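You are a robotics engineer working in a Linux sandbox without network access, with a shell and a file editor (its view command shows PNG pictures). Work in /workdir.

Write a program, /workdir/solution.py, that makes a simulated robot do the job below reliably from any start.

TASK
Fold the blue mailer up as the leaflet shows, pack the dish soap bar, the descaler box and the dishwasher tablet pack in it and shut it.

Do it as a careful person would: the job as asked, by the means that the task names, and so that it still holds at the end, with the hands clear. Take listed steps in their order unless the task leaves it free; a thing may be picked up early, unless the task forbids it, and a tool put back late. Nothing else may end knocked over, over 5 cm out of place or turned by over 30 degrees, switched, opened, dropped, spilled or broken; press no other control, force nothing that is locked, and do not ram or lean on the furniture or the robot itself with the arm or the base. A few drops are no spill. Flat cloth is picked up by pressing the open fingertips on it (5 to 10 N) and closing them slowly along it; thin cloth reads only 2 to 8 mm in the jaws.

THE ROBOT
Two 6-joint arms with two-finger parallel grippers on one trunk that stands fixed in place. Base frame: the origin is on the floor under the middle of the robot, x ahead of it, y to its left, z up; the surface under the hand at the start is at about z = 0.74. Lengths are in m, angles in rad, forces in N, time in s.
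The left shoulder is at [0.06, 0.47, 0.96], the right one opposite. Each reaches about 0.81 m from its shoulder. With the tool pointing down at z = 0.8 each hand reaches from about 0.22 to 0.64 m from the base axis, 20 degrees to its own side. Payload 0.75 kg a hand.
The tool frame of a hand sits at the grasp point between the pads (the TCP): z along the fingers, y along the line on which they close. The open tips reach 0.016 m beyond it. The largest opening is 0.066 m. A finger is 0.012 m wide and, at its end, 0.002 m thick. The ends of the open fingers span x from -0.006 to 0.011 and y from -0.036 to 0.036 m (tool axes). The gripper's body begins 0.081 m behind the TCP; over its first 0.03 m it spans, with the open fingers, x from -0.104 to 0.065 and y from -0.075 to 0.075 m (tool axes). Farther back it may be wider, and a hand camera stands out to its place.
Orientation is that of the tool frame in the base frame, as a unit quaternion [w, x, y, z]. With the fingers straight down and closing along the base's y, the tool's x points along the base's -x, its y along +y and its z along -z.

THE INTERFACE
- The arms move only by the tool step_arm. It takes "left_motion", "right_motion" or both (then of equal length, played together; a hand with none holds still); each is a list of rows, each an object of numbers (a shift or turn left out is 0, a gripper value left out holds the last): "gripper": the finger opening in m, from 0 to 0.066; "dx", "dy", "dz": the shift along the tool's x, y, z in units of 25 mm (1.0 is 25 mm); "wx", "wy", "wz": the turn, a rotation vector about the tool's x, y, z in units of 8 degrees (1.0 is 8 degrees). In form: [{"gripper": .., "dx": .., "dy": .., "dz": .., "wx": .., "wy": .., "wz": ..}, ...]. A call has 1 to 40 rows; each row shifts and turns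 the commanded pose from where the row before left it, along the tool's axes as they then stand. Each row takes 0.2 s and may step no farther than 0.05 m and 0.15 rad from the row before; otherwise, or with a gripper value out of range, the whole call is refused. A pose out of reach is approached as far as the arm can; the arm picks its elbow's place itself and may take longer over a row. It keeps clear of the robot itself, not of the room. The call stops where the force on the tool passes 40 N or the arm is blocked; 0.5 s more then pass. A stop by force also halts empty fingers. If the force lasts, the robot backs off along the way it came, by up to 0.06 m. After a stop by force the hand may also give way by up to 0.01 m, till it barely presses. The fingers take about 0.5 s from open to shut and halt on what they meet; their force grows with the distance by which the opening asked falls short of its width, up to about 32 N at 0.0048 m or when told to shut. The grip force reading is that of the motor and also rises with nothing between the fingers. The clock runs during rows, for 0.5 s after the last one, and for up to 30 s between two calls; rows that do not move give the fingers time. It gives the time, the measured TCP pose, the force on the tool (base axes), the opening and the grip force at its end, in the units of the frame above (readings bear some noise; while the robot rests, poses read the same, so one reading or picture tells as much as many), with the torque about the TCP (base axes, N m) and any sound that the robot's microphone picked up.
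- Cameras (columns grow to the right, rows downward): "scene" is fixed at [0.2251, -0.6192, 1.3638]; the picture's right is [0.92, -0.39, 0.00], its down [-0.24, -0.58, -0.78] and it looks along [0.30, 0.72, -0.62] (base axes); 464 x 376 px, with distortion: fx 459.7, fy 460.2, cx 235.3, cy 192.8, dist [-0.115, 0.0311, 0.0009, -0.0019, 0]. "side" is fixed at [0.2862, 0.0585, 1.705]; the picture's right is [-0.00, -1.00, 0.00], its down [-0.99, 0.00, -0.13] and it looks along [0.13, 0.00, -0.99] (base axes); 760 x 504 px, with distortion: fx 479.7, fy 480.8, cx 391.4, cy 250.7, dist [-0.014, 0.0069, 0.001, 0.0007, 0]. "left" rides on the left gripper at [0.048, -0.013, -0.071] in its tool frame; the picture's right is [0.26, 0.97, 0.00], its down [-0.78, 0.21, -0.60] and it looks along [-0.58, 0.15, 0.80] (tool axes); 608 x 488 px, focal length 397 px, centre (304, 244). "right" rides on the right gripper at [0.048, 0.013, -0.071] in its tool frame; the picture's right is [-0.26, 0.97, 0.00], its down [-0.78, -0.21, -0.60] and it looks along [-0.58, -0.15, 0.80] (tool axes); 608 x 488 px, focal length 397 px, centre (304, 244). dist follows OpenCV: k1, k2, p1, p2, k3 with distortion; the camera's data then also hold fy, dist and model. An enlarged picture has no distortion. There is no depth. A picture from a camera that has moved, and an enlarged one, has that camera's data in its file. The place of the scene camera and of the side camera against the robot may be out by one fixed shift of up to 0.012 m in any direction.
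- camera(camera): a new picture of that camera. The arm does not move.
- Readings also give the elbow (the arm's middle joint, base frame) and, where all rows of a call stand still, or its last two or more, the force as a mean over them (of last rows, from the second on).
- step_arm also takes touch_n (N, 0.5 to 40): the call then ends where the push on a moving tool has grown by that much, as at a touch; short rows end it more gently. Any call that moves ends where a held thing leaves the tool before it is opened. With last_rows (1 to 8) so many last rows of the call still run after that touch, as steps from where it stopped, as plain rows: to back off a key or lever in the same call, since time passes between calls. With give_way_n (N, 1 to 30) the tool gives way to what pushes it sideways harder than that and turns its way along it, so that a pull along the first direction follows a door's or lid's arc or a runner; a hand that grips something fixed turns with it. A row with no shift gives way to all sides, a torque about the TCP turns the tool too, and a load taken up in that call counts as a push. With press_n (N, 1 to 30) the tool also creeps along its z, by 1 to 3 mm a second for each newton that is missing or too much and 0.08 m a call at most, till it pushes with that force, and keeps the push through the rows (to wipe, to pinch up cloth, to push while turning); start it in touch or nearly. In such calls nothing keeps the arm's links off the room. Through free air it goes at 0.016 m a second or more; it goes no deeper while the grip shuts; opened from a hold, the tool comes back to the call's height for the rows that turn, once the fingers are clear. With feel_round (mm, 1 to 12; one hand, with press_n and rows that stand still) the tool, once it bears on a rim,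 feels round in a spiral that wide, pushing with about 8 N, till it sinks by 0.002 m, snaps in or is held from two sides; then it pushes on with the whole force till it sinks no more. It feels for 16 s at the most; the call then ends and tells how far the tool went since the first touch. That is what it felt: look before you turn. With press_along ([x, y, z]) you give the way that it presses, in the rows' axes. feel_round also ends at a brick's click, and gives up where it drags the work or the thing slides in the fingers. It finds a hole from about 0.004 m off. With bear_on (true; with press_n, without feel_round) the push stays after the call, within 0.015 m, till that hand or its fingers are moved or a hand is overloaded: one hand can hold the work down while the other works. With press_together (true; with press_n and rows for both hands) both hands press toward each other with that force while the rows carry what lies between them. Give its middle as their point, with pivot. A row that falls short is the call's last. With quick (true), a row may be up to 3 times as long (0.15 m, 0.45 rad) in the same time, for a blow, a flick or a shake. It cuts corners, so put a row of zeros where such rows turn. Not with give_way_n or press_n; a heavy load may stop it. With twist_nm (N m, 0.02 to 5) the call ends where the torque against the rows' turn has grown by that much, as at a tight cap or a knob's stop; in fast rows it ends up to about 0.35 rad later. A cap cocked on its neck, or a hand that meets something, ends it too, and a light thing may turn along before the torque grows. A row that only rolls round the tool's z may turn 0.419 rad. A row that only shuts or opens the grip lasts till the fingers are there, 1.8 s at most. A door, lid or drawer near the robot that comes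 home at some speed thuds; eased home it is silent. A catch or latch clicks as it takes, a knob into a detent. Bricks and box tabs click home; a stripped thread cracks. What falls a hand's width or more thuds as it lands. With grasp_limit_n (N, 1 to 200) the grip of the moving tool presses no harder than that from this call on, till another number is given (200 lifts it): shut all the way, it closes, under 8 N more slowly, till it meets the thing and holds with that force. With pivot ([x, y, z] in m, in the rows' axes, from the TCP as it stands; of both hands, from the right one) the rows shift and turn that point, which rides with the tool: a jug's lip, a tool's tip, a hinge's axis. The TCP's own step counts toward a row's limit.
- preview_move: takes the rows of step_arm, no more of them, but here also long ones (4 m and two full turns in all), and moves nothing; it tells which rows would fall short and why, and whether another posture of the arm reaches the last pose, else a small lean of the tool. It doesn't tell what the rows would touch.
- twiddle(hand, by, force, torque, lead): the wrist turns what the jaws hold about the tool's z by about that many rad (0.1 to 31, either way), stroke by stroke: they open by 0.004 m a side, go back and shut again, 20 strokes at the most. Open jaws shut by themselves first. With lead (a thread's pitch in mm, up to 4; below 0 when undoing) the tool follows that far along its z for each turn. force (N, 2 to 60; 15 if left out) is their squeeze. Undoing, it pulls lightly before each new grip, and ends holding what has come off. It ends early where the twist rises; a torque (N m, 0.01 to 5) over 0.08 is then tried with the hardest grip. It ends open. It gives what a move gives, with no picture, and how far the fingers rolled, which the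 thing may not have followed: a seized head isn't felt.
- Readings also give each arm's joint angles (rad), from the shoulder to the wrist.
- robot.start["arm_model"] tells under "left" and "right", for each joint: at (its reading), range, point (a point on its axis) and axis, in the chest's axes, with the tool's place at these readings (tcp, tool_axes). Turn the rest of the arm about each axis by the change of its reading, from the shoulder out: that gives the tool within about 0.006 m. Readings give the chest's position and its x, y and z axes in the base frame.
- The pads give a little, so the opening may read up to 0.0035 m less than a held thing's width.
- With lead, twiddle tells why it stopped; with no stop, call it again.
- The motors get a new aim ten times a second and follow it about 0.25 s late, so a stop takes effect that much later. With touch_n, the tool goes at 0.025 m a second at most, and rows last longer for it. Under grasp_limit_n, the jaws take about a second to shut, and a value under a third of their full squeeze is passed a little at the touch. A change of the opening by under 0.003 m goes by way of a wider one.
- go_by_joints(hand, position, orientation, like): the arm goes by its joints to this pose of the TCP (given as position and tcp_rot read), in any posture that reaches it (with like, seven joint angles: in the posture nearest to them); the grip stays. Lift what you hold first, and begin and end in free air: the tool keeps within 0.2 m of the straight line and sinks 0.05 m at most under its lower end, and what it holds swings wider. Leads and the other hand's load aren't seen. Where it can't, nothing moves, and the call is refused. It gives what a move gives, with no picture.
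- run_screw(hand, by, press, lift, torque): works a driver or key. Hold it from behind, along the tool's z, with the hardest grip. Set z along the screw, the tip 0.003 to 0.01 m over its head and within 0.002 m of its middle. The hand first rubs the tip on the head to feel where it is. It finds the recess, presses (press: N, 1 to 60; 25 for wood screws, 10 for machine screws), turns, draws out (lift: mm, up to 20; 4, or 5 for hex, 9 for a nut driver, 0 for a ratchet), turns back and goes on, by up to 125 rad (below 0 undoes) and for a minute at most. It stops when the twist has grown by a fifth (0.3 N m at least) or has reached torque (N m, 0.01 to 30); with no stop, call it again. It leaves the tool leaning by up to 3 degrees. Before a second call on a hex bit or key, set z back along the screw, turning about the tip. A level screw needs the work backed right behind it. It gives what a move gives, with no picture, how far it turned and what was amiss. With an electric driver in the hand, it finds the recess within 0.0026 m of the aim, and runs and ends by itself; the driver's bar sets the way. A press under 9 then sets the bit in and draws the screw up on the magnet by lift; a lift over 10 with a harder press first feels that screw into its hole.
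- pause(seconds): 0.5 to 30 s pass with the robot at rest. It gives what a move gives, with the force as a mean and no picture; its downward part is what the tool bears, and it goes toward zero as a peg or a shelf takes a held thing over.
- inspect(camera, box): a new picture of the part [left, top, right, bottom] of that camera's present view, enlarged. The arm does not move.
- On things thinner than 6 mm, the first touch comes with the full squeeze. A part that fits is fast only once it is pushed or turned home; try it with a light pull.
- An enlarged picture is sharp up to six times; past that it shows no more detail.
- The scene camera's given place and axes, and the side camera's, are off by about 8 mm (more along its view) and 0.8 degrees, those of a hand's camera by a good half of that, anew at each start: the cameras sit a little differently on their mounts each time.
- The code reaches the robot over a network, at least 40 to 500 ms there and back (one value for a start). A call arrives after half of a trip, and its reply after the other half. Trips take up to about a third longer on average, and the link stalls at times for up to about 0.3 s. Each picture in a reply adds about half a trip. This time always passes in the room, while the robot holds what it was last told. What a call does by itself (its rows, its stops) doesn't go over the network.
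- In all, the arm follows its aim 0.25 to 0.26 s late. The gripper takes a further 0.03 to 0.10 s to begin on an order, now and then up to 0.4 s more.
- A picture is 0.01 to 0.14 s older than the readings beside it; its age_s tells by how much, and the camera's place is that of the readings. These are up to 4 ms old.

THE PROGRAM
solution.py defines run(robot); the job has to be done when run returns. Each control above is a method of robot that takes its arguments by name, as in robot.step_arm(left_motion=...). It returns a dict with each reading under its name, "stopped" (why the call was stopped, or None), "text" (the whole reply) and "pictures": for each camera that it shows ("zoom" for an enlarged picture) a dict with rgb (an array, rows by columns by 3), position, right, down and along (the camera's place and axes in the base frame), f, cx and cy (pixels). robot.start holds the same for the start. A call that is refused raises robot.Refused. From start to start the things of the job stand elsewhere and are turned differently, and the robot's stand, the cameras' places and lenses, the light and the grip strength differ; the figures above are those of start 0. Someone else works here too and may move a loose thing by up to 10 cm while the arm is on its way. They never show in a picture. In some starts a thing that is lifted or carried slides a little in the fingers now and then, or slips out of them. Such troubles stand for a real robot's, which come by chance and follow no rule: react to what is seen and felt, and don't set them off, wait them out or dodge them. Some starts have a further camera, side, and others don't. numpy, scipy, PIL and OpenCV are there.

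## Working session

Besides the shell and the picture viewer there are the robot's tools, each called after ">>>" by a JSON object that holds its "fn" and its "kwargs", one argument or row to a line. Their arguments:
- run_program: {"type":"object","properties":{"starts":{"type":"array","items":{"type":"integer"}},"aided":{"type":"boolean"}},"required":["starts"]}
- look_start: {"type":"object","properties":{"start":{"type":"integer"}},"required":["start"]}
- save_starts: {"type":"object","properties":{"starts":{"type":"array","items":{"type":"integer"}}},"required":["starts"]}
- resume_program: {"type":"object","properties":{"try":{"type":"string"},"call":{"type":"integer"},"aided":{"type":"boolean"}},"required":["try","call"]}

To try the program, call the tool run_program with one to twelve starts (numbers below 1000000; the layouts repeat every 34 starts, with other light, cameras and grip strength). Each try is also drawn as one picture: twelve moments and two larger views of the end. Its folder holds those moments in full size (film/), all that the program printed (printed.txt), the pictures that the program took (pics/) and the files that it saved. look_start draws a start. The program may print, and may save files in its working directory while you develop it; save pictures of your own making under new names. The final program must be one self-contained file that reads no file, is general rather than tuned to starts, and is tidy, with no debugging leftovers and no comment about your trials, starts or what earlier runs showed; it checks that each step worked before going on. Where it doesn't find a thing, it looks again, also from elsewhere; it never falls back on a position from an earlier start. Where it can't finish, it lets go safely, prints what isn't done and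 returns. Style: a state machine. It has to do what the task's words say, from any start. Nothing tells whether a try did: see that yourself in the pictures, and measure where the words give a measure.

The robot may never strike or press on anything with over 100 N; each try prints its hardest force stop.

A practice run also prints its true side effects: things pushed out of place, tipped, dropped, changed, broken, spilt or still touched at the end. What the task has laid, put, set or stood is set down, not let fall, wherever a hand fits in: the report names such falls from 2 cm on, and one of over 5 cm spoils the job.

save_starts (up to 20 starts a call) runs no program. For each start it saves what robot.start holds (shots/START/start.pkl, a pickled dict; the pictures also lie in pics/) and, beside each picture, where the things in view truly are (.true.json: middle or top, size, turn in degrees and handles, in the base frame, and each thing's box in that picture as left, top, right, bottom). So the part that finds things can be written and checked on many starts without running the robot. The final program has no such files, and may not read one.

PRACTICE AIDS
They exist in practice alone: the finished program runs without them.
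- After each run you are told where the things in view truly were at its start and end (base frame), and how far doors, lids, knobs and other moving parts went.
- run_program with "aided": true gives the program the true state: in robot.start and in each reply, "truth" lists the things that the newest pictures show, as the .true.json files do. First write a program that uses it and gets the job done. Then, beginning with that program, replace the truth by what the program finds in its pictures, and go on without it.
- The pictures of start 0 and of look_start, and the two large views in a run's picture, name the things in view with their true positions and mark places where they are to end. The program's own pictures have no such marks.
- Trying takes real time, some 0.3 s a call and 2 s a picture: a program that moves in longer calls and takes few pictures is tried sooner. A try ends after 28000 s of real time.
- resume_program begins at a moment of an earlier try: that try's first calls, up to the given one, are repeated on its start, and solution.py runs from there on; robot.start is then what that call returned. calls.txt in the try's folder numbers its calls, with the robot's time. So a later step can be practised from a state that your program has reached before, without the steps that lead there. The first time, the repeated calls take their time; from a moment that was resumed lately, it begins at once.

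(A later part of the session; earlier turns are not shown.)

```bash
cd /workdir; cat dev/final/90_job.py
```

```text
# ---------------------------------------------------------------- the job

class Job(Worker):
    """A state machine. Each state does one step and tells whether it saw it done; if not, the step is tried again."""

    TRIES = 4
    CALIBRATION = [((0, 0.2, -1), (1, 0, 0), (70, 40, 0), 260), ((0, 0.2, -1), (1, 0, 0), (0, 130, 0), 190),
                   ((-0.3, 0.1, -1), (1, 1, 0), (90, 80, 0), 220), ((0, 0.35, -1), (0, 1, 0), (30, 40, 0), 280),
                   ((0, 0, -1), (0, 1, 0), (100, 80, 0), 210), ((0.25, 0.15, -1), (-1, 0, 0), (20, 100, 0), 210),
                   ((0, 1, -2), (-1, 1, 0), (0, 90, 0), 270), ((0, 1, -1.2), (-1, 0, -0.3), (20, 70, 0), 270),
                   ((-0.3, 1, -0.7), (-1, 0, -1), (10, 80, 0), 270), ((0, 1, -0.4), (-1, 0, -1), (10, 70, 0), 280),
                   ((0, 1, -0.75), (0, 0, -1), (30, 110, 0), 260), ((0, 1, -0.5), (1, 0, -1), (60, 80, 0), 250),
                   ((0, 1, -0.65), (1, 0, 0), (10, 60, 0), 290), ((0, 1, -1), (1, 0, 0), (50, 40, 0), 260)]
    HOLDS = {"stand back": (LEFT, "left flap"), "stand front": (LEFT, "left flap"), "right": (LEFT, "front wall"),
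             "left": (RIGHT, "front wall"), "closing": (RIGHT, "front wall")}
    LOCKED = {"outer": 89.6, "top": 81, "inner": 98.3, "front ear": 89, "back ear": 89}
    STATES = {
        "survey the table": ("survey",),
        "lay the blank straight": ("place_blank",),
        "calibrate": ("calibrate",),
        "lift the front wall": ("lift_wall", FRONT),
        "lift the back wall": ("lift_wall", BACK),
        "stand the back wall up": ("stand_back_wall",),
        "stand the front wall up": ("stand_front_wall",),
        "fold the right ears in": ("fold_ears", RIGHT),
        "raise the right wall": ("raise_side", RIGHT),
        "lock the right wall": ("lock_side", RIGHT),
        "fold the left ears in": ("fold_ears", LEFT),
        "raise the left wall": ("raise_side", LEFT),
        "lock the left wall": ("lock_side", LEFT),
        "set the box down": ("place_box",),
        "pack the descaler box": ("pack", 0),
        "pack the tablet pack": ("pack", 1),
        "pack the soap bar": ("pack", 2),
        "fold the left wing": ("fold_wing", LEFT),
        "fold the right wing": ("fold_wing", RIGHT),
        "fold the tuck flap": ("fold_tuck",),
        "shut the lid": ("shut",)}
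    NEXT = dict(zip(STATES, [*STATES, "done"][1:]))

    def __init__(self, robot):
        super().__init__(robot)
        self.state, self.tries = "survey the table", 0
        self.places, self.pried = {}, set()

    def run(self):
        while self.state != "done":
            if self.step(self.state):
                self.state, self.tries = self.NEXT[self.state], 0
            else:
                self.tries += 1
                if self.tries == self.TRIES:
                    return self.give_up()

    def step(self, state):
        method, *arguments = self.STATES[state]
        try:
            return getattr(self, method)(*arguments)
        except Trouble as trouble:
            print(f"{state}: {trouble}")
            self.recover()
            return False

    def recover(self):
        """Let go of everything, and see afresh how the mailer stands."""
        for side in sorted(SIDES, key=lambda side: self.holds[side] is not None):
            try:
                if self.holds[side] in self.items:
                    self.put_back(side, self.holds[side])
                else:
                    self.withdraw(side, OPEN)
            except Trouble as trouble:
                print(f"while letting go: {trouble}")
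        try:
            self.rest()
            if self.mailer:
                self.doubts = {name: 10 if doubt == 4 else doubt for name, doubt in self.doubts.items()}
                self.doubts["base"] = max(self.mailer.angles["back"] / 2.4, self.FIXED)
                self.measure(RIGHT)
        except Trouble as trouble:
            print(f"while looking at the mailer: {trouble}")

    def give_up(self):
        self.recover()
        states = list(self.STATES)
        print("Not done:", ", ".join(states[states.index(self.state):]))

    # ------------------------------------------------------------ getting ready

    def survey(self):
        views = self.survey_views(1 - 0.08 * self.tries)
        frame = find_blank(views)
        if frame is None:
            return False
        frame = self.calibrate_on(views, frame, 1)
        if frame is None:
            return False
        self.room.find_edges(views, frame)
        for item in self.items:
            item.frame = item.search(views, self.room, (470, 10), (260, 430))
        if any(item.frame is None for item in self.items):
            return False
        self.mailer = Mailer(frame)
        self.room.find_obstacles(views, np.vstack([self.mailer.points()] + [item.points() for item in self.items]))
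        self.choose_places()
        return True

    def choose_places(self):
        for stage, *neighbours in (["left"], ["closing", "left"], ["stand back", "left"], ["lift front", "stand back"],
                                   ["lift back", "lift front", "stand back"], ["stand front", "stand back", "left"],
                                   ["right", "stand front", "left"]):
            self.places[stage] = self.choose_place(stage, [self.places[name] for name in neighbours])

    def calibrate_on(self, views, frame, least):
        frame, agreeing = calibrate(self.arms, views, frame)
        self.body.fixed_poses |= {view.source: view.pose for view in views if view.joints is None and agreeing[view.source]}
        self.agreeing = agreeing  # DEV
        return frame if min(agreeing[name] for name in SIDES.values()) >= least else None

    def choose_place(self, stage, preferred):
        """A place for the mailer at which the hands have room for a stage; a preferred one, if that will do."""
        def within_reach(frame):
            for index, (side, T, _) in enumerate(poses):
                if not self.arms[side].is_easy(frame @ T):
                    poses.insert(0, poses.pop(index))
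                    return False
            return True

        poses, hands, card = list(STAGES[stage]), hands_in(stage), card_in(stage)
        places = grid(np.arange(265, 440, 10), np.arange(-170, 111, 10), np.arange(-30, 31, 10)).reshape(-1, 3)
        middle = np.mean([place_of(frame) for frame in preferred[:1]] * 2 + [[365, 10, 0]], axis=0)
        costs = np.linalg.norm((places - middle) * [1, 1, 4], axis=1)
        frames = preferred + [on_table(*place) for place in places[np.argsort(costs)]]
        frames = [frame for frame in frames if self.room.on_table(apply(frame, [[-85, -125, 0], [-85, 125, 0]])).all()]
        spare = [min(self.room.clearance(apply(frame, hands)) - 17, self.room.clearance(apply(frame, card)) - 7) for frame in frames]
        lacking = np.minimum(spare + 4 * (np.arange(len(frames)) < len(preferred)), 0)
        for index in np.argsort(-lacking, kind="stable"):
            if lacking[index] > -25 and within_reach(frames[index]):
                return frames[index]
        raise Trouble(f"there is no room for the {stage} stage")

    def work_area(self, stages):
        """The part of the table that the mailer and the hands pass over in some stages."""
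        card = apply(inverse(self.mailer.frame), self.mailer.points()[::3])
        frames, points = [self.mailer.frame] + [self.places[stage] for stage in stages], []
        for stage, start, place in zip(stages, frames, frames[1:]):
            points += [apply(frame, card) for frame in line(start, place, 10, 0.04)]
            points += [apply(place @ T, hand_points(side, grip)) for side, T, grip in STAGES[stage]]
        points = np.vstack(points)
        return cKDTree(points[points[:, 2] < 28, :2])

    def make_room(self, stage):
        """Put aside the things that would be in the way of a stage; if possible, out of the way of all later ones too."""
        stages = list(STAGES)[list(STAGES).index(stage):]
        for item in self.items:
            if not item.packed and item.lies_in(self.work_area(stages if stage == "lift front" else [stage])):
                self.put_aside(item, *self.get_over(item), stages)

    def place_blank(self):
        self.bring_to("lift front")
        return self.is_placed("lift front")

    def is_placed(self, stage):
        frame, place = self.mailer.frame, self.places[stage]
        room, best = (self.room.clearance(apply(T, hands_in(stage))) for T in (frame, place))
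        leeway = 3 if all(item.packed for item in self.items) else 1
        return (is_near(frame, place, 12 * leeway, 4 * leeway) and room > min(best, 10) - 8
                and all(self.arms[side].posture(frame @ T) is not None for side, T, _ in STAGES[stage]))

    def drag_poses(self, stage):
        """For each hand that can follow the mailer to its place for a stage, where its shut fingers are to press."""
        def is_clear(side, T, frame):
            hand = apply(T, hand_points(side, 0))
            return (self.arms[side].is_easy(T) and self.room.clearance(hand) > 5
                    and raised.query(apply(inverse(frame), hand), distance_upper_bound=20)[0].min() > 12)

        raised, start, end = self.mailer.changed(np.eye(4), base=0).raised(), self.mailer.frame, self.places[stage]
        spots = [(0, 130), (0, 190), (0, 90), (-20, 170), (20, 170), (-75, 100), (150, 100)]
        poses = {}
        for side, (x, out), lean in itertools.product(SIDES, spots[:7 if self.mailer.angles["front"] < 10 else 5], (20, 35)):
            first, last = (shift(*apply(frame, [x, side * out, 0])) @ pressing(side, 0, 0, CARD, lean) for frame in (start, end))
            if side not in poses and all(is_clear(side, *way) for way in ((shift(z=35) @ first, start), (first, start), (last, end))):
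                poses[side] = inverse(start) @ first
        return poses

    def drag(self, stage):
        """Press on the flat parts and draw the mailer toward its place, stretch by stretch, till a finger has slid too far."""
        def fingers():
            return np.array([apply(inverse(self.mailer.frame) @ self.arms[side].pose, FINGERTIP) for side in poses])

        poses = self.drag_poses(stage)
        if not poses:
            raise Trouble("neither hand can draw the mailer to its place")
        self.rest()
        for side, T in poses.items():
            self.press(side, "card", T, 14, 0)
        start = fingers()
        for _ in range(6):
            frames = line(self.mailer.frame, self.places[stage], 12, 0.05)
            moves = np.array([apply(frame, fingers()) - apply(self.mailer.frame, fingers()) for frame in frames])
            moves = moves[np.linalg.norm(moves, axis=2).max(1) < 75]
            self.body.move({side: [self.arms[side].aim] for side in poses},
                           loads={side: 4 * move / max(np.linalg.norm(move), 8) - 14 * Z for side, move in zip(poses, moves[-1])})
            self.body.move({side: [shift(*move) @ self.arms[side].aim for move in moves[:, index]] for index, side in enumerate(poses)})
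            self.mailer = self.mailer.changed(frames[len(moves) - 1])
            self.measure()
            self.slid = fingers() - start  # DEV
            if is_near(self.mailer.frame, self.places[stage], 6, 2) or np.abs(fingers() - start).max() > 18:
                break
        self.rest()
        self.measure(RIGHT)

    def carry(self, side, stage):
        """Take the mailer to its place for a stage, with the hand that pinches its front wall."""
        self.park(-side)
        grip, load = self.aim(side), self.arms[side].load
        self.go(side, [shift(z=4) @ grip], load=0 * Z)
        self.body.move({side: [frame @ shift(z=4) @ grip for frame in line(self.mailer.frame, self.places[stage], 10, 0.04)]})
        self.mailer = self.mailer.changed(self.places[stage])
        self.go(side, [grip], load=load)
        self.measure(-side)

    def bring_to(self, stage):
        """Clear the place for a stage and take the mailer there, as far as that can be done without a new pinch."""
        self.make_room(stage)
        for side in SIDES:
            if self.is_holding(side, "front wall") and not self.is_placed(stage):
                self.carry(side, stage)
        for _ in range(3 if stage in FLAT_STAGES else 0):
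            if not self.is_placed(stage):
                self.drag(stage)

    def hold(self, stage):
        """Have the mailer at its place for a stage, and held as that stage needs it."""
        side, name = self.HOLDS[stage]
        self.bring_to(stage)
        if not self.is_holding(side, name):
            self.release(side)
            self.release(-side)
            if name == "front wall":
                self.measure(side)
                self.pinch(side, name, on_front_wall(side, np.clip(self.mailer.angles["front"], 85, 90)), shift(-3, 32 * side, 60), 12)
            else:
                self.press(side, name, ON_LEFT_FLAP, 20)
            self.measure(-side)
            if name == "front wall":
                self.bring_to(stage)

    def calibrate(self):
        self.measure()
        views = self.fixed_views(260)
        for side in SIDES:
            for choice in self.CALIBRATION:
                views += self.look(side, [choice])
            self.park(side)
        frame = self.calibrate_on(views + self.fixed_views(260), self.mailer.frame, 6)
        if frame is not None:
            self.mailer = Mailer(frame)
        return frame is not None

    # ------------------------------------------------------------ the end walls

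    def get_under_ear(self, end):
        """Lift the right ear of an end wall by its edge till it stays ajar, and slide a finger under it."""
        def tip():
            return -apply(inverse(self.mailer.frame) @ self.arms[RIGHT].pose, FINGERTIP - OPEN / 2 * Y)[1]

        finger, name = partial(prying, end), f"right {ENDS[end]} ear"
        self.press(LEFT, "end wall", on_end_wall(end), 20, 30)
        self.reach(RIGHT, finger(EAR_END + 16, 45), OPEN)
        self.go(RIGHT, [finger(EAR_END + 10, 8)])
        self.body.settle(RIGHT, 2)
        for _ in range(4):
            if name in self.pried:
                self.go(RIGHT, [finger(EAR_END + 7, 4.3), finger(EAR_END - 9, 4)], pace=4, load=1.5 * Y)
                if tip() < EAR_END - 3.5:
                    return
                self.go(RIGHT, [finger(EAR_END + 6, 4.3)], load=0 * Z)
            self.go(RIGHT, [finger(EAR_END + 6, 4), finger(EAR_END + 4, 1.5)], pace=3)
            self.go(RIGHT, [finger(EAR_END, 1)], pace=1, load=4 * Y - 1 * Z)
            self.go(RIGHT, [finger(EAR_END, 1)] * 4, load=8.5 * Y - 3 * Z)
            self.pried.add(name)
            self.expect({name: 13})
            crease = tip() - 41
            self.go(RIGHT, [finger(crease + 41 * cos(a), 0.8 + 41 * sin(a)) for a in np.linspace(7.6, 38, 5)], load=[0, 4.5, -2.5])
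            self.go(RIGHT, [finger(EAR_END + 5, 20), finger(EAR_END + 12, 10), finger(EAR_END + 10, 6)], load=0 * Z)
< truncated lines 287-442 >
...VER_ITEM, T @ shift(z=-40)), hand_points(side, OPEN)
        return (all(self.arms[side].is_easy(way) for way in poses[:2]) and self.room.clearance(apply(T, hand)) > margin
                and self.mailer.raised().query(np.vstack([apply(way, hand) for way in poses]))[0].min() > 15
                and all(self.is_free(side, way, OPEN, 2, item) for way in poses))

    def best_grasp(self, item, frame, leans=(PACKING_LEAN, 0, -25, 35), margin=6):
        """The best way (side, the thing's frame, lean) to take a thing that lies at frame, or None."""
        ways = itertools.product(leans, sorted(SIDES, key=lambda side: -side * frame[1, 3]),
                                 sorted((frame, frame @ turn(Z, 180)), key=lambda way: -way[0, 0]))
        return next(((side, way, lean) for lean, side, way in ways if self.can_grasp(side, item, way @ across_item(lean), margin)), None)

    def beside(self, item):
        return cKDTree(np.vstack([other.points() for other in self.items if other is not item] + [self.mailer.points()]))

    def free_place(self, side, item, lean, stages):
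        """The nearest good place for a thing, out of the way for as many of the stages as possible."""
        others = self.beside(item)
        places = grid(np.arange(225, 660, 15), np.arange(-480, self.room.rack + 130, 15), np.arange(-180, 180, 30)).reshape(-1, 3)
        places = places[np.argsort(np.linalg.norm(places[:, :2] - item.frame[:2, 3], axis=1) + 0.2 * np.abs(places[:, 2]))]
        outline = item.points(np.eye(4))[::3]
        for count, leans in [(count, [PACKING_LEAN]) for count in range(len(stages), 0, -1)] + [(1, [lean])]:
            area = self.work_area(stages[:count])
            if lean == PACKING_LEAN and not item.lies_in(area):
                return item.frame
            for place in places[area.query(places[:, :2], distance_upper_bound=50)[0] > 38]:
                frame = on_table(*place)
                points = apply(frame, outline)
                if (self.room.on_table(points, 15).all() and self.room.clearance(points) > 20
                        and area.query(points[:, :2], distance_upper_bound=30)[0].min() > 20
                        and others.query(points, distance_upper_bound=40)[0].min() > 30
                        and self.can_grasp(side, item, frame @ across_item(lean), 14)
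                        and self.best_grasp(item, frame, leans, 14)):
                    return frame
        raise Trouble(f"there is no free place for the {item.name}")

    def find_again(self, item):
        self.rest()
        frame = item.search(self.survey_views(), self.room, (470, 10), (260, 430))
        if frame is None:
            raise Trouble(f"the {item.name} is not to be seen")
        item.frame = frame

    def sight_item(self, side, item):
        """Look at a thing from where the hand is; tells whether it still lies where it was thought to."""
        view = self.body.hand_view(side)
        frame = item.sight(view, item.frame)
        if frame is None:
            views = [view] + [self.body.fixed_view(name) for name in self.body.fixed]
            frame = item.search(views, self.room, item.frame[:2, 3], (130, 130))
        if frame is None:
            self.find_again(item)
            return False
        frame = frame @ turn(Z, 180 * (frame[:3, 0] @ item.frame[:3, 0] < 0))
        still, item.frame = is_near(frame, item.frame, 10, 12), frame
        return still

    def draw_in(self, item):
        """Press on a thing that the fingers cannot get round, and draw it to where they can."""
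        def touching(heading, lean):
            toward = np.array([cos(heading), sin(heading), 0])
            return fingertips(item.frame[:3, 3] + (item.size[2] + 1) * Z, -sin(lean) * toward - cos(lean) * Z, -toward)

        def choose():
            others = self.beside(item)
            for distance, way in itertools.product(range(40, 161, 20), range(0, 360, 30)):
                move = shift(distance * cos(way), distance * sin(way))
                points = np.vstack([item.points(frame) for frame in line(item.frame, move @ item.frame, 20)])
                if (self.room.on_table(points, 15).all() and self.room.clearance(points) > 8 and others.query(points)[0].min() > 8
                        and self.best_grasp(item, shift(*-0.3 * move[:3, 3]) @ move @ item.frame)
                        and self.best_grasp(item, move @ item.frame, margin=14)):
                    for side, *slant in itertools.product(SIDES, range(90, 320, 20), (15, 35)):
                        poses = [step @ touching(*slant) for step in (shift(z=70), np.eye(4), move)]
                        if all(self.arms[side].is_easy(T) and self.is_free(side, T, 24, 10, item) for T in poses):
                            return side, slant, move
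            raise Trouble(f"the {item.name} cannot be reached")

        side, slant, move = choose()
        self.travel(side, shift(z=70) @ touching(*slant), OPEN)
        if self.sight_item(side, item):
            T = touching(*slant)
            self.body.move({side: [shift(z=8) @ T]}, grips={side: 24})
            self.body.move({side: [T]}, 4, loads={side: -5 * Z})
            self.body.move({side: [move @ T]}, 10)
            self.withdraw(side, 24)
            item.frame = move @ item.frame

    def get_over(self, item):
        """Bring a hand over a thing and see where exactly it lies; gives the hand's side and its lean."""
        for _ in range(4):
            self.rest()
            if grasp := self.best_grasp(item, item.frame):
                side, item.frame, lean = grasp
                self.travel(side, item.frame @ across_item(lean) @ OVER_ITEM, OPEN)
                if self.sight_item(side, item):
                    return side, lean
            else:
                self.draw_in(item)
        raise Trouble(f"no hand got over the {item.name}")

    def has_item(self, side, item):
        return -4 < self.arms[side].opening - item.size[1] < 2.5

    def pick_up(self, side, item, lean):
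        arm, T = self.arms[side], item.frame @ across_item(lean)
        self.body.move({side: [T @ shift(z=-32)]})
        self.body.settle(side)
        if not item.shows_in(self.body.hand_view(side), 0.4 - 0.2 * self.tries):
            raise Trouble(f"the {item.name} has been moved")
        self.body.move({side: [T]}, 10)
        if arm.pose[2, 3] > T[2, 3] + 8:
            raise Trouble(f"a finger has come down on the {item.name}")
        self.body.move({side: [T]}, grips={side: 0})
        if not self.has_item(side, item):
            raise Trouble(f"the {arm.name} hand did not get hold of the {item.name}")
        arm.grip, arm.held, self.holds[side] = item.size[1], item.points(inverse(across_item(lean))), item
        item.origin, item.lean, item.frame, item.slide = item.frame, lean, None, np.eye(4)
        item.taken = item.lettering(self.body.hand_view(side), arm.pose @ inverse(across_item(lean)))
        self.body.move({side: [shift(z=35) @ T]})
        self.check_load(side, item)

    def check_load(self, side, item):
        if not self.has_item(side, item):
            raise Trouble(f"the {item.name} has slipped out of the fingers")

    def bring_over(self, side, item, frame, offset):
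        """Carry a thing to an offset from a place, and see how it sits in the fingers now."""
        arm = self.arms[side]
        self.body.play({side: self.route(side, shift(*offset) @ frame @ across_item(item.lean), arm.grip)})
        arm.learn()
        self.check_load(side, item)
        slide = item.slide_in(self.body.hand_view(side), arm.pose @ inverse(across_item(item.lean)))
        if slide is None:
            raise Trouble(f"the {item.name} has slid far in the fingers")
        item.slide = slide

    def set_down(self, side, item, frame, height):
        corners = apply(item.slide, item.corners())
        arm, T = self.arms[side], frame @ shift(x=-corners[:, 0].mean(), z=-corners[:, 2].min()) @ across_item(item.lean)
        self.body.move({side: [shift(z=height) @ T]})
        self.body.settle(side)
        self.body.move({side: [shift(z=3) @ T]}, 10)
        self.body.move({side: [arm.aim] * 2}, grips={side: item.size[1] + 7})
        arm.held, self.holds[side], item.frame = arm.held[:0], None, frame
        self.body.move({side: [shift(z=height) @ T]})

    def put_back(self, side, item):
        """After trouble with a thing in the hand: set it down where it came from, or see where it fell."""
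        arm = self.arms[side]
        if self.has_item(side, item):
            self.body.move({side: [shift(z=max(90 - arm.aim[2, 3], 0)) @ arm.aim]})
            self.body.play({side: self.route(side, shift(z=35) @ item.origin @ across_item(item.lean), arm.grip)})
            self.set_down(side, item, item.origin, 35)
        else:
            arm.held, self.holds[side], item.frame = arm.held[:0], None, item.origin
            self.withdraw(side, item.size[1] + 7)
            self.find_again(item)

    def put_aside(self, item, side, lean, stages):
        frame = self.free_place(side, item, lean, stages)
        if frame is not item.frame:
            self.pick_up(side, item, lean)
            self.bring_over(side, item, frame, 45 * Z)
            self.set_down(side, item, frame, 25)
        self.rest()

    def is_inside(self, item):
        return (np.abs(apply(inverse(self.mailer.frame) @ item.frame, item.corners())[:, :2]) < [HALF_DEPTH + 3, HALF_WIDTH]).all()

    def berth(self, item):
        """A thing's place in the box: on top of those that lie there already."""
        frame = self.mailer.frame @ shift(*item.berth)
        outline = cKDTree(item.points(frame)[:, :2])
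        tops = [other.frame[2, 3] + other.size[2] for other in self.items
                if other.packed and (outline.query(other.points()[:, :2])[0] < 4).mean() > 0.2]
        return shift(z=max(tops + [CARD])) @ frame

    def pack(self, index):
        item = self.items[index]
        self.rest()
        self.measure(RIGHT if index == 1 else LEFT)
        if not self.is_inside(item):
            side, lean = self.get_over(item)
            if lean != PACKING_LEAN:
                self.put_aside(item, side, lean, ["closing"])
                side, lean = self.get_over(item)
            if lean != PACKING_LEAN:
                return False
            self.pick_up(side, item, lean)
            frame = self.mailer.frame
            self.bring_over(side, item, self.berth(item), 95 * Z - 25 * frame[:3, 0])
            above = self.arms[side].aim
            self.measure()
            if not is_near(frame, self.mailer.frame, 15, 8):
                raise Trouble("the mailer has been moved")
            self.set_down(side, item, self.berth(item), 70)
            self.body.move({side: [above]})
            if not item.shows_in(self.body.hand_view(side)):
                self.find_again(item)
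            self.rest()
        item.packed = self.is_inside(item)
        return item.packed

    # ------------------------------------------------------------ the lid

    def hold_tuck(self, side):
        """Pinch the tuck flap, with the box at its place and the lid upright; gives the flap's angle."""
        if not self.is_holding(side, "tuck flap"):
            self.release(-side)
            self.measure(side)
            if not self.is_placed("closing"):
                self.hold("closing")
                self.release(RIGHT)
            angles = self.mailer.angles
            T = on_tuck(side, angles["tuck"], max(angles["back"] + 0.6 * angles["lid"] + 2, 84))
            self.pinch(side, "tuck flap", T, shift(*-100 * T[:3, 2]), 0)
            self.go(side, [on_tuck(side, angles["tuck"])], load=-7 * Z)
            self.expect({"back": 88, "lid": 1}, 5)
            self.measure(-side)
        return self.mailer.angles["tuck"]

    def fold_wing(self, side):
        name = SIDES[side] + " wing"
        self.hold_tuck(-side)
        self.reach(side, way_to_wing(side), 0)
        self.go(side, [behind_wing(side, -20)])
        self.expect({name: 99}, 50)
        self.go(side, [behind_wing(side, a) for a in np.linspace(-5, 170, 13)])
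        self.body.pause(3)
        self.go(side, [behind_wing(side, a) for a in np.linspace(155, 70, 7)] + [shift(y=65 * side) @ behind_wing(side, 70)])
        return self.measure(side)[name] > 88

    def fold_tuck(self):
        start = self.hold_tuck(LEFT)
        self.expect({"tuck": 53}, 30)
        self.go(LEFT, [on_tuck(LEFT, a) for a in np.linspace(start, 84, 11)[1:]])
        self.body.pause(3)
        self.go(LEFT, [on_tuck(LEFT, a) for a in np.linspace(75, 52, 4)], load=0 * Z)
        self.go(LEFT, [on_tuck(LEFT, 52)] * 2, grip=24)
        self.holds[LEFT] = None
        self.go(LEFT, [on_tuck(LEFT, 52) @ shift(z=-100)])
        return self.measure(RIGHT)["tuck"] > 40

    def lead_tuck_in(self, slope, tuck, back):
        """Press the tuck flap square to the lid, and lower the lid till the flap is behind the front wall."""
        self.reach(RIGHT, shift(z=30) @ astride_tuck(slope, tuck - 12, 54, back), 54)
        self.go(RIGHT, [astride_tuck(slope, tuck - 12, 54, back)])
        self.body.settle(RIGHT)
        self.expect({"lid": 40, "tuck": 65}, 40)
        self.go(RIGHT, [astride_tuck(slope + 3 * s, tuck + (108 - tuck) * s, 54, back + (85 - back) * s)
                        for s in np.linspace(0, 1, 8)], pace=5, load=-3 * Z)
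        way = [astride_tuck(s, np.interp(s, [57, 69], [107, 104])) for s in np.linspace(slope + 14, 69, 5)]
        self.go(RIGHT, way[:1], grip=43, gradual=True, pace=4)
        for index, T in enumerate(way[1:], 1):
            self.go(RIGHT, [T], pace=5)
            if index > 2 and self.arms[RIGHT].pose[2, 3] > self.arms[RIGHT].aim[2, 3] + 2.5:
                self.go(RIGHT, way[index - 1:0:-1], pace=8)
                self.withdraw(RIGHT, OPEN)
                return False
        self.go(RIGHT, [on_lid(75, 85, 47, 10, 56)], grip=47)
        self.go(RIGHT, [on_lid(75, 85, radius=56)], grip=OPEN, gradual=True, pace=3)
        return True

    def shut(self):
        self.press(LEFT, "rim", ON_RIM, 14, 40)
        angles = self.measure(RIGHT)
        slope = angles["back"] + angles["lid"] - 90
        if slope > 62:
            self.reach(RIGHT, shift(z=25) @ on_lid(min(angles["lid"], 79), 86), OPEN)
        elif not self.lead_tuck_in(slope, angles["tuck"], angles["back"]):
            return False
        self.expect({"lid": 91, "tuck": 88}, 50)
        self.expect({"back": 90}, 4)
        self.go(RIGHT, [on_lid(*angles) for angles in ((79, 86), (83, 87), (87, 88), (89, 89), (90, 90))], load=-12 * Z)
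        self.body.pause(3)
        self.go(RIGHT, [shift(z=2) @ on_lid(90, 90)], load=0 * Z)
        self.go(RIGHT, [shift(z=25) @ on_lid(90, 90)], pace=5)
        self.rest()
        angles = self.measure(RIGHT)
        self.rest()
        return angles["back"] + angles["lid"] > 174


def run(robot):
    Job(robot).run()
```

```bash
cd /workdir; sed -n 286,445p dev/final/90_job.py
```

```text
            self.go(RIGHT, [finger(EAR_END + 5, 20), finger(EAR_END + 12, 10), finger(EAR_END + 10, 6)], load=0 * Z)
        raise Trouble(f"no finger got under the {name}")

    def lift_wall(self, end):
        """Slide a finger in under an end wall, by way of its right ear, and heave it up."""
        under = partial(under_wall, end)
        name, peak, rest = ENDS[end], *((62, 30) if end == BACK else (80, 48))
        self.bring_to("lift " + name)
        if self.mailer.angles[name] < 10:
            self.get_under_ear(end)
            self.press(LEFT, "base", ON_BASE, 20, 52)
        else:
            self.press(LEFT, "base", ON_BASE, 20, 52)
            self.reach(RIGHT, under(8, 150), OPEN)
            self.go(RIGHT, [under(5, 115)], pace=7)
        self.expect({name: rest})
        self.go(RIGHT, [under(3.5, 101), under(3, 86)], pace=7, load=2 * Y)
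        self.go(RIGHT, [under(2, 80), under(2, 76), under(2, 75)], load=5 * Y)
        self.go(RIGHT, [under(4, 75), under(6, 74)], load=3 * (Y + Z))
        self.go(RIGHT, [under(a, 74) for a in range(10, peak + 1, 10)], load=[-3 * end * sin(peak), 0, 3 * cos(peak)])
        self.body.pause(3)
        self.go(RIGHT, [under(a, 74) for a in np.arange(peak - 10, peak / 2 - 15, -10)], load=0 * Z)
        self.go(RIGHT, [under(peak / 2 - 14, 150)])
        return self.measure(RIGHT)[name] > 0.75 * rest

    def overbend(self, end, peak, force):
        """Press an end wall far past upright, so that it springs back to upright."""
        def push(angle):
            return np.array([-end * sin(angle + 10), 0, cos(angle + 10)])

        self.expect({ENDS[end]: 87} | {f"{side} {ENDS[end]} ear": -20 for side in SIDES.values()})
        self.go(RIGHT, [against_wall(end, 138)], load=4 * push(138))
        self.go(RIGHT, [against_wall(end, a) for a in np.linspace(141, peak, 6)], load=force * push(peak))
        self.body.pause(3)
        self.go(RIGHT, [against_wall(end, peak - 11)], load=0 * Z)

    def stand_back_wall(self):
        self.hold("stand back")
        start = max(self.mailer.angles["back"] - 13, 14)
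        self.reach(RIGHT, behind_lid(start + 10, out=165), 0)
        self.go(RIGHT, [behind_lid(start, out=160), behind_lid(start)])
        self.expect({"back": 122, "lid": 7})
        self.go(RIGHT, [behind_lid(a) for a in [*np.arange(start + 10, 126, 10), 130]], pace=30)
        self.measure()
        self.go(RIGHT, [behind_lid(130 + 4 * s, 155 - 102 * s, 52 - 97 * s ** 2, 24 + 26 * s, -20 * s)
                        for s in np.linspace(0, 1, 9)[1:]])
        self.overbend(BACK, 156, 21)
        self.expect({"lid": 1}, 10)
        self.go(RIGHT, [against_wall(BACK, a) for a in (135, 120, 105)]
                + [behind_lid(80, 56, -25, 46, -20), behind_lid(40, 85, 45, 42, -10), behind_lid(40, 85, 160, 42)])
        return self.measure(RIGHT)["back"] > 82

    def stand_front_wall(self):
        on_wall = partial(against_wall, FRONT)
        self.hold("stand front")
        start = self.mailer.angles["front"] - 24
        self.reach(RIGHT, shift(z=80) @ on_wall(start), 0)
        self.go(RIGHT, [on_wall(start)])
        self.expect({"front": 128}, 10)
        self.go(RIGHT, [on_wall(a) for a in np.linspace(start + 10, 130, 10)], load=2 * X)
        self.measure()
        self.overbend(FRONT, 154, 17.5)
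        self.go(RIGHT, [on_wall(a) for a in range(135, 60, -10)] + [shift(z=70) @ on_wall(65)], pace=30)
        return self.measure(RIGHT)["front"] > 82

    # ------------------------------------------------------------ the side walls

    def fold_ears(self, side):
        self.hold(SIDES[side])
        ears = {end: f"{SIDES[side]} {ENDS[end]} ear" for end in (FRONT, BACK)}
        for end, name in ears.items():
            if self.mailer.angles[name] < 75:
                approach, *way = way_to_ear(side, end)
                self.reach(side, approach, 0)
                self.go(side, way)
                self.expect({name: 81}, 50)
                self.go(side, [behind_ear(side, end, a) for a in np.linspace(-35, 143 + 6 * self.tries, 14)])
                self.body.pause(3)
                self.go(side, [behind_ear(side, end, a) for a in np.linspace(127, 60, 7)]
                        + [shift(0, 60 * side, 30) @ behind_ear(side, end, 60)])
        angles = self.measure(side)
        return min(angles[name] for name in ears.values()) > 75 - 5 * self.tries

    def raise_side(self, side):
        """Tilt the mailer, bring a finger under the side flap, and fold the flap up and over."""
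        def rolling(angle):
            return at_flap(side, (81.5 - 50 * sin(angle) + 2 * cos(angle), 66 + 50 * cos(angle) + 2 * sin(angle)), 33, OPEN / 2)

        name, under = SIDES[side], partial(under_flap, side)
        self.hold(name)
        grip, frame = self.aim(-side), self.mailer.frame
        self.reach(side, under(0, 1, 75, 25), OPEN)
        self.go(-side, [tilted(side, share) @ grip for share in (0.25, 0.5, 0.75, 1)], load=-1 * Z)
        self.go(side, [under(0, 1, 58, -32), under(0, 1, 0, -32)])
        self.expect({name + " outer": 42, name + " top": 25})
        shares = np.linspace(1, 0, 9)[1:]
        self.body.move({-side: [frame @ tilted(side, share) @ grip for share in shares],
                        side: [frame @ under(55 - 71 * share, share) for share in shares]}, 100, loads={-side: -12 * Z})
        self.go(side, [under(a, radius=116) for a in np.linspace(60, 88, 5)])
        self.go(side, [rolling(a) for a in np.linspace(10, 70, 5)])
        self.go(side, [rolling(a) for a in np.linspace(55, 10, 4)] + [under(a, radius=116) for a in (80, 70, 60)]
                + [at_flap(side, place, 33, OPEN / 2) for place in ((190, 110), (200, 130))], pace=30)
        if side == RIGHT:
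            self.nudge_back_wall()
        return self.measure(side)[name + " outer"] > 30

    def nudge_back_wall(self):
        self.reach(RIGHT, beside_lid(105, 135), OPEN)
        self.expect({"back": 82}, 10)
        self.go(RIGHT, [beside_lid(105, 52)], pace=30)
        self.go(RIGHT, [beside_lid(24, 52)], pace=10)
        self.go(RIGHT, [beside_lid(75, 52), beside_lid(75, 140)], pace=30)

    def lock_side(self, side):
        """Roll the inner wall down inside, pinch both walls together and push the tab into its slot."""
        name, pinching = SIDES[side], partial(across_side_wall, side)
        self.hold(name)
        if self.mailer.angles[name + " outer"] < 30 and not self.raise_side(side):
            return False
        if side == RIGHT and self.mailer.angles["back"] < 81:
            self.nudge_back_wall()
        self.reach(side, at_flap(side, (192, 98), 68, -OPEN / 2), OPEN)
        self.body.settle(side)
        self.body.clicked = False
        self.expect({name + " outer": 90, name + " top": 82, name + " inner": 98}, 50)
        self.go(side, rolling_in(side))
        if self.arms[side].pose[2, 3] > self.arms[side].aim[2, 3] + 15:
            raise Trouble(f"the {name} flap has caught on something")
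        self.go(side, squeezing_in(side), grip=30, gradual=True)
        for _ in range(2):
            self.go(side, [pinching(12)] * 2, grip=0, load=0 * Z, grasp_limit_n=200)
            for z, force in ((10, 8), (7, 13)):
                if not self.body.clicked:
                    self.go(side, [pinching(z)] * 2, grip=0, load=-force * Z, grasp_limit_n=10)
            if self.body.clicked:
                break
            self.go(side, [pinching(12, 73, 16)] * 2, grip=16, load=0 * Z)
        self.body.move({side: [self.arms[side].pose]}, grips={side: 0}, loads={side: -5 * Z}, grasp_limit_n=200)
        self.go(side, [pinching(20)] * 2, grip=45, load=0 * Z)
        self.go(side, [shift(x=-10) @ pinching(100, 78)])
        locked = {f"{name} {part}": angle for part, angle in self.LOCKED.items()}
        self.expect(locked, 4 if self.body.clicked else 50)
        angles = self.measure(side)
        if all(abs(angles[part] - angle) < 12 for part, angle in locked.items()) and (self.body.clicked or self.tries > 0):
            self.expect(locked, self.FIXED)
            return True
        return False

    def place_box(self):
        if not self.is_placed("closing"):
            self.hold("closing")
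        return self.is_placed("closing")

    # ------------------------------------------------------------ the things to pack

    def can_grasp(self, side, item, T, margin):
        poses, hand = (T, T @ OVER_ITEM, T @ shift(z=-40)), hand_points(side, OPEN)
        return (all(self.arms[side].is_easy(way) for way in poses[:2]) and self.room.clearance(apply(T, hand)) > margin
                and self.mailer.raised().query(np.vstack([apply(way, hand) for way in poses]))[0].min() > 15
                and all(self.is_free(side, way, OPEN, 2, item) for way in poses))
```

```bash
cd /workdir; cat dev/final/55_items.py; cat dev/aid.py; cat tools/it.py; cat dev/t.py
```

```text
# ---------------------------------------------------------------- the things to pack

class Item:
    """A thing to pack: its size and colour, its place in the mailer, and where it was last seen."""

    def __init__(self, name, size, colour, berth):
        self.name, self.size, self.colour, self.berth = name, np.array(size, float), colour, berth
        self.frame, self.packed = None, False
        self.origin = self.lean = self.taken = self.slide = None

    def corners(self):
        return grid([-0.5, 0.5], [-0.5, 0.5], [0, 1]).reshape(-1, 3) * self.size

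    def points(self, frame=None):
        length, width, height = self.size
        return apply(self.frame if frame is None else frame,
                     block((-length / 2, length / 2), (-width / 2, width / 2), (0, height), 8))

    def lies_in(self, area):
        return area.query(self.points()[:, :2])[0].min() < 12

    def evidence(self, view):
        """+1 for a pixel of its colour, +0.2 for one that may be glare on it, -1 for a pixel of something else."""
        colours = {"yellow": (view.tint > 0.06) & (view.blueness < 0.25) & (view.light > 0.5),
                   "red": (view.tint < -0.08 - 0.3 * np.maximum(1.05 - view.light, 0)) & (view.light > 0.25),
                   "white": (np.abs(view.blueness / view.neutral - 1.1) < 0.55) & (view.light > 0.5)}
        own, glare = colours.pop(self.colour), colours.pop("white", False) & (view.light > 1.05)
        other = np.any([(view.blueness < 0.5 * view.neutral) & (view.light > 0.25), view.blue, *colours.values()], axis=0)
        return np.float32(np.select([own, glare, other], [1, 0.2, -1]))

    def shows_in(self, view, least=0.0):
        """Whether a picture shows the thing where it is thought to be."""
        top = self.points()
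        pixels, _ = view.project(top[top[:, 2] > top[:, 2].max() - 1])
        votes = sample(self.evidence(view), pixels[view.contains(pixels)])
        self.shown = votes.mean()  # DEV
        return votes.sum() > least * len(votes)

    def search(self, views, room, centre, span):
        """Find the top face in several pictures at once; gives its pose, or None."""
        def evidence(points):
            votes = np.array([view.seen_at(self.evidence(view), points) for view in views])
            weights = (votes != 0) + 1.5 * (votes > 0.9)
            return (weights * votes).sum(0) / np.maximum(weights.sum(0), 1) * room.on_table(points)

        shapes = turned([self.corners()[[0, 2, 6, 4], :2]], range(0, 180, 6))
        frame, inside, around = best_match(evidence, centre, span, self.size[2], shapes, 3, 21)
        self.scores = inside, around  # DEV
        return frame if inside > 0.3 and around > 0.3 else None

    def lettering(self, view, frame, margin=0):
        """The fine detail of the top face and a margin round it, in cells of 1 mm."""
        cells = grid(np.arange(-24 - 5 * margin, 25 + 5 * margin), np.arange(-14 - margin, 15 + margin), [self.size[2]])
        patch = cv2.GaussianBlur(np.log(view.seen_at(view.light, apply(frame, cells[:, :, 0])) + 0.1), (0, 0), 0.7)
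        return np.clip(patch - cv2.GaussianBlur(patch, (0, 0), 2.5), -0.1, 0.1)

    def slide_in(self, view, frame):
        """How the held thing has moved from frame since it was taken, told by its lettering; None if that is not seen."""
        best = 0.4, None
        for z, tip in itertools.product(range(-14, 5, 2), range(-28, 29, 4)):
            move = shift(z=z) @ turn(Y, tip, self.size[2] / 2 * Z)
            scores = cv2.matchTemplate(self.lettering(view, frame @ move, 3), self.taken, cv2.TM_CCOEFF_NORMED).max(1)
            if scores.max() > best[0]:
                best = scores.max(), move @ shift(x=scores.argmax() - 15)
        self.scores = best[0]  # DEV
        return best[1]

    def sight(self, view, near):
        """Fit the outline of the whole thing to one close picture; gives its pose, or None."""
        image, height = self.evidence(view), self.size[2]
        x, y, yaw = place_of(near)
        for span, yaws, cell in ((24, range(-30, 31, 5), 2), (4, np.arange(-4, 4.1, 1), 0.5)):
            shapes = {}
            for angle in yaw + np.array(yaws):
                rays = apply(on_table(x, y, angle), self.corners()) - view.eye
                level = view.eye + rays * ((height - view.eye[2]) / rays[:, 2:])
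                shapes[angle] = [cv2.convexHull(np.float32(level[:, :2] - [x, y]))[:, 0]]
            frame, inside, around = best_match(lambda points: view.seen_at(image, points), (x, y), (span, span), height,
                                               shapes, cell, 10)
            x, y, yaw = place_of(frame)
        self.scores = inside, around  # DEV
        return frame if inside > 0.45 and around > 0.55 else None


def things_to_pack():
    return [Item("descaler box", (68, 40, 17), "red", (2, 24)),
            Item("dishwasher tablet pack", (74, 42, 17), "white", (2, -23)),
            Item("dish soap bar", (72, 46, 18), "yellow", (2, 0))]


# truth instead of the tracker; logs what the tracker would get
def true_state(truth):
    A={}; M=None
    for t in truth or []:
        n=t["name"]
        if n=="blue mailer": M=on_table(t["centre"][0]*1000,t["centre"][1]*1000,t["yaw"]+90); A["tilt"]=t["tilt"]
        elif n.startswith("blue mailer ") and "now" in t:
            A[n[12:].replace("wall top","top").replace(" wall","").replace("lid wing","wing").replace(" flap","")]=t["now"]
    return M,A
def gather(views):
    M=None; A={}
    for v in views:
        m,a=true_state(v.entry["truth"]); A|=a; M=m if m is not None else M
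    return M,A
def short(A): return " ".join("%s%.0f"%("".join(w[0] if len(k.split())>1 else w[:2] for w in k.split()),v) for k,v in sorted(A.items()) if abs(v)>2.5)
_cal=Job.calibrate_on
def _calibrate_on(s,views,frame,least):
    f=_cal(s,views,frame,least); M,_=gather(views)
    if f is not None and M is not None: s.B=f@inverse(M); note("  cal",list(s.agreeing.values()),fmt(place_of(f)),"true",fmt(place_of(M)))
    LOG.append(dict(kind="cal",frame=f,true=M,poses=[v.pose for v in views],calls=[v.entry["call"] for v in views],arms={k:(a.offsets,a.base,a.camera) for k,a in s.arms.items()},fixed=dict(s.body.fixed_poses)))
    return f
Job.calibrate_on=_calibrate_on
_track=Worker.track
USE_TRUTH=False
def _aided(s,views):
    M,A=gather(views); tilt=A.pop("tilt",0)
    LOG.append(dict(kind="track",where=where(),state=s.state,calls=[v.entry["call"] for v in views],frame=s.mailer.frame,angles=dict(s.mailer.angles),doubts=dict(s.doubts),true=(M,A,tilt),B=getattr(s,"B",None),
        arms={k:dict(pose=a.pose,opening=a.opening,points=np.float32(a.shape(a.joints,a.opening))) for k,a in s.arms.items()},holds={k:str(h) for k,h in s.holds.items()},items=[(i.frame,i.packed) for i in s.items]))
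    m=s.mailer.changed(s.mailer.frame if M is None else s.B@M,**A) if USE_TRUTH else _track(s,views)
    LOG[-1]["result"]=(m.frame,dict(m.angles)); s.last_true=(M,A,tilt)
    return m
Worker.track=_aided
_ls=Job.step
def _step2(s,state):
    ok=_ls(s,state)
    if not ok: print("FAILED",state,s.body.robot.n)
    if not getattr(s,"last_true",None): note("ok" if ok else "FAILED")
    if getattr(s,"last_true",None) and s.last_true[0] is not None: M,A,t=s.last_true; note("    ","ok" if ok else "FAILED",fmt(place_of(M)),"t%d"%t if t else "",short(A)); s.last_true=None
    return ok
Job.step=_step2
_bo=Job.bring_over
def _bring_over(s,side,item,frame,offset):
    try: _bo(s,side,item,frame,offset)
    finally: note("[slide %s %.2f]"%(fmt(difference(np.eye(4),item.slide)*[1,1,1,57,57,57]),item.scores if np.isscalar(item.scores) else -1),end="")
Job.bring_over=_bring_over
_dr=Job.drag
def _drag(s,stage):
    _dr(s,stage); note("[drag %s slid %.0f]"%(fmt(place_of(inverse(s.places[stage])@s.mailer.frame)),np.abs(s.slid).max()),end="")
Job.drag=_drag
_si=Item.shows_in
def _shows_in(s,view,least=0.0):
    r=_si(s,view,least); note("[shown%s %s %.2f]"%("" if least else "-in",s.colour,s.shown),end=""); return r
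Item.shows_in=_shows_in
"""it.py RUN START A B: item truth per picture"""
exec(open('/workdir/tools/fl.py').read())
d=rundir(int(sys.argv[1]),sys.argv[2])[0]; a,b=int(sys.argv[3]),int(sys.argv[4]); last={}; fs=[]
for e in load_log(d):
    if e['kind']=='view' and e['call']<=b:
        if e['call']>=a and ('sight' in e['where'] or 'pick' in e['where'] or 'bring_over' in e['where'] or 'all' in sys.argv): fs.append(e['file'])
        for t in e['truth'] or []:
            if t['name'].startswith(('dish','desc')):
                v=np.r_[np.array(t['centre'])*1000,t['yaw'],t['tilt']].round()
                if e['call']>=a and np.abs(v-last.get(t['name'],0)).max()>3: print(e['call'],e['where'].split('/')[-1],t['name'][:9],v)
                last[t['name']]=v
mont(fs[:12],'/workdir/tmp/a.png',4,(400,320))
SHOW=("back","front","lid","tuck")
PROBE=(); Job.TRIES=3
```

```bash
cd /workdir; for s in 173 147 150 152 154 155 160 161 162 164; do echo "== $s"; grep -o "\[shown[^]]*\]" runs/075_start$s/states.txt | tr '\n' ' '; echo; done | head -c 5000; ls runs | tail -12
```

```text
== 173
[shown red 0.38] [shown red 0.35] [shown white 0.24] [shown yellow 0.37] [shown yellow 0.43] [shown red 0.55] [shown-in red 0.55] [shown white 0.32] [shown white 0.26] [shown-in white 0.46] [shown yellow 0.20] [shown yellow 0.34] [shown-in yellow 0.52] 
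== 147
[shown red 0.77] [shown yellow 0.45] [shown red 0.22] [shown red 0.47] [shown-in red 0.25] [shown white 0.48] [shown-in white 0.73] [shown yellow 0.35] [shown yellow 0.34] [shown-in yellow 0.38] 
== 150
[shown red 0.70] [shown yellow 0.57] [shown red 0.52] [shown-in red 0.58] [shown white 0.13] [shown white 0.41] [shown-in white 0.66] [shown yellow 0.39] [shown yellow 0.49] [shown-in yellow 0.51] 
== 152
[shown white 0.40] [shown white 0.16] [shown-in white 0.31] [shown red 0.48] [shown-in red 0.38] [shown white -1.00] [shown-in white 0.82] [shown-in white 0.12] [shown-in white 0.53] [shown yellow -0.48] [shown yellow -0.28] [shown-in yellow -0.41] 
== 154
[shown red 0.47] [shown yellow 0.33] [shown yellow 0.14] [shown-in yellow 0.33] [shown red 0.22] [shown red 0.38] [shown-in red 0.47] [shown white 0.31] [shown white 0.21] [shown-in white 0.68] [shown yellow 0.48] [shown-in yellow 0.35] 
== 155
[shown white 0.35] [shown white 0.42] [shown yellow 0.49] [shown red -0.31] [shown red -0.32] [shown-in red -0.32] 
== 160
[shown yellow 0.24] [shown yellow 0.41] [shown red 0.76] [shown red 0.37] [shown red 0.30] [shown-in red 0.43] [shown white 0.50] [shown-in white 0.65] [shown yellow 0.43] [shown-in yellow 0.51] 
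== 161
[shown white 0.09] [shown white 0.18] [shown-in white 0.22] [shown red -0.12] [shown red -0.10] [shown-in red -0.09] 
== 162
[shown yellow 0.33] [shown yellow 0.32] [shown red 0.41] [shown-in red 0.35] [shown white -1.00] [shown white -0.08] [shown-in white 0.19] [shown-in white 0.59] [shown yellow 0.43] [shown-in yellow 0.66] 
== 164
[shown red 0.63] [shown white 0.56] [shown yellow 0.59] [shown red 0.34] [shown red 0.37] [shown-in red 0.45] [shown white 0.32] [shown white 0.25] [shown-in white 0.75] [shown yellow -0.78] [shown yellow -0.73] [shown-in yellow -0.80] 
074_start158
074_start173
075_start147
075_start150
075_start152
075_start154
075_start155
075_start160
075_start161
075_start162
075_start164
075_start173
```

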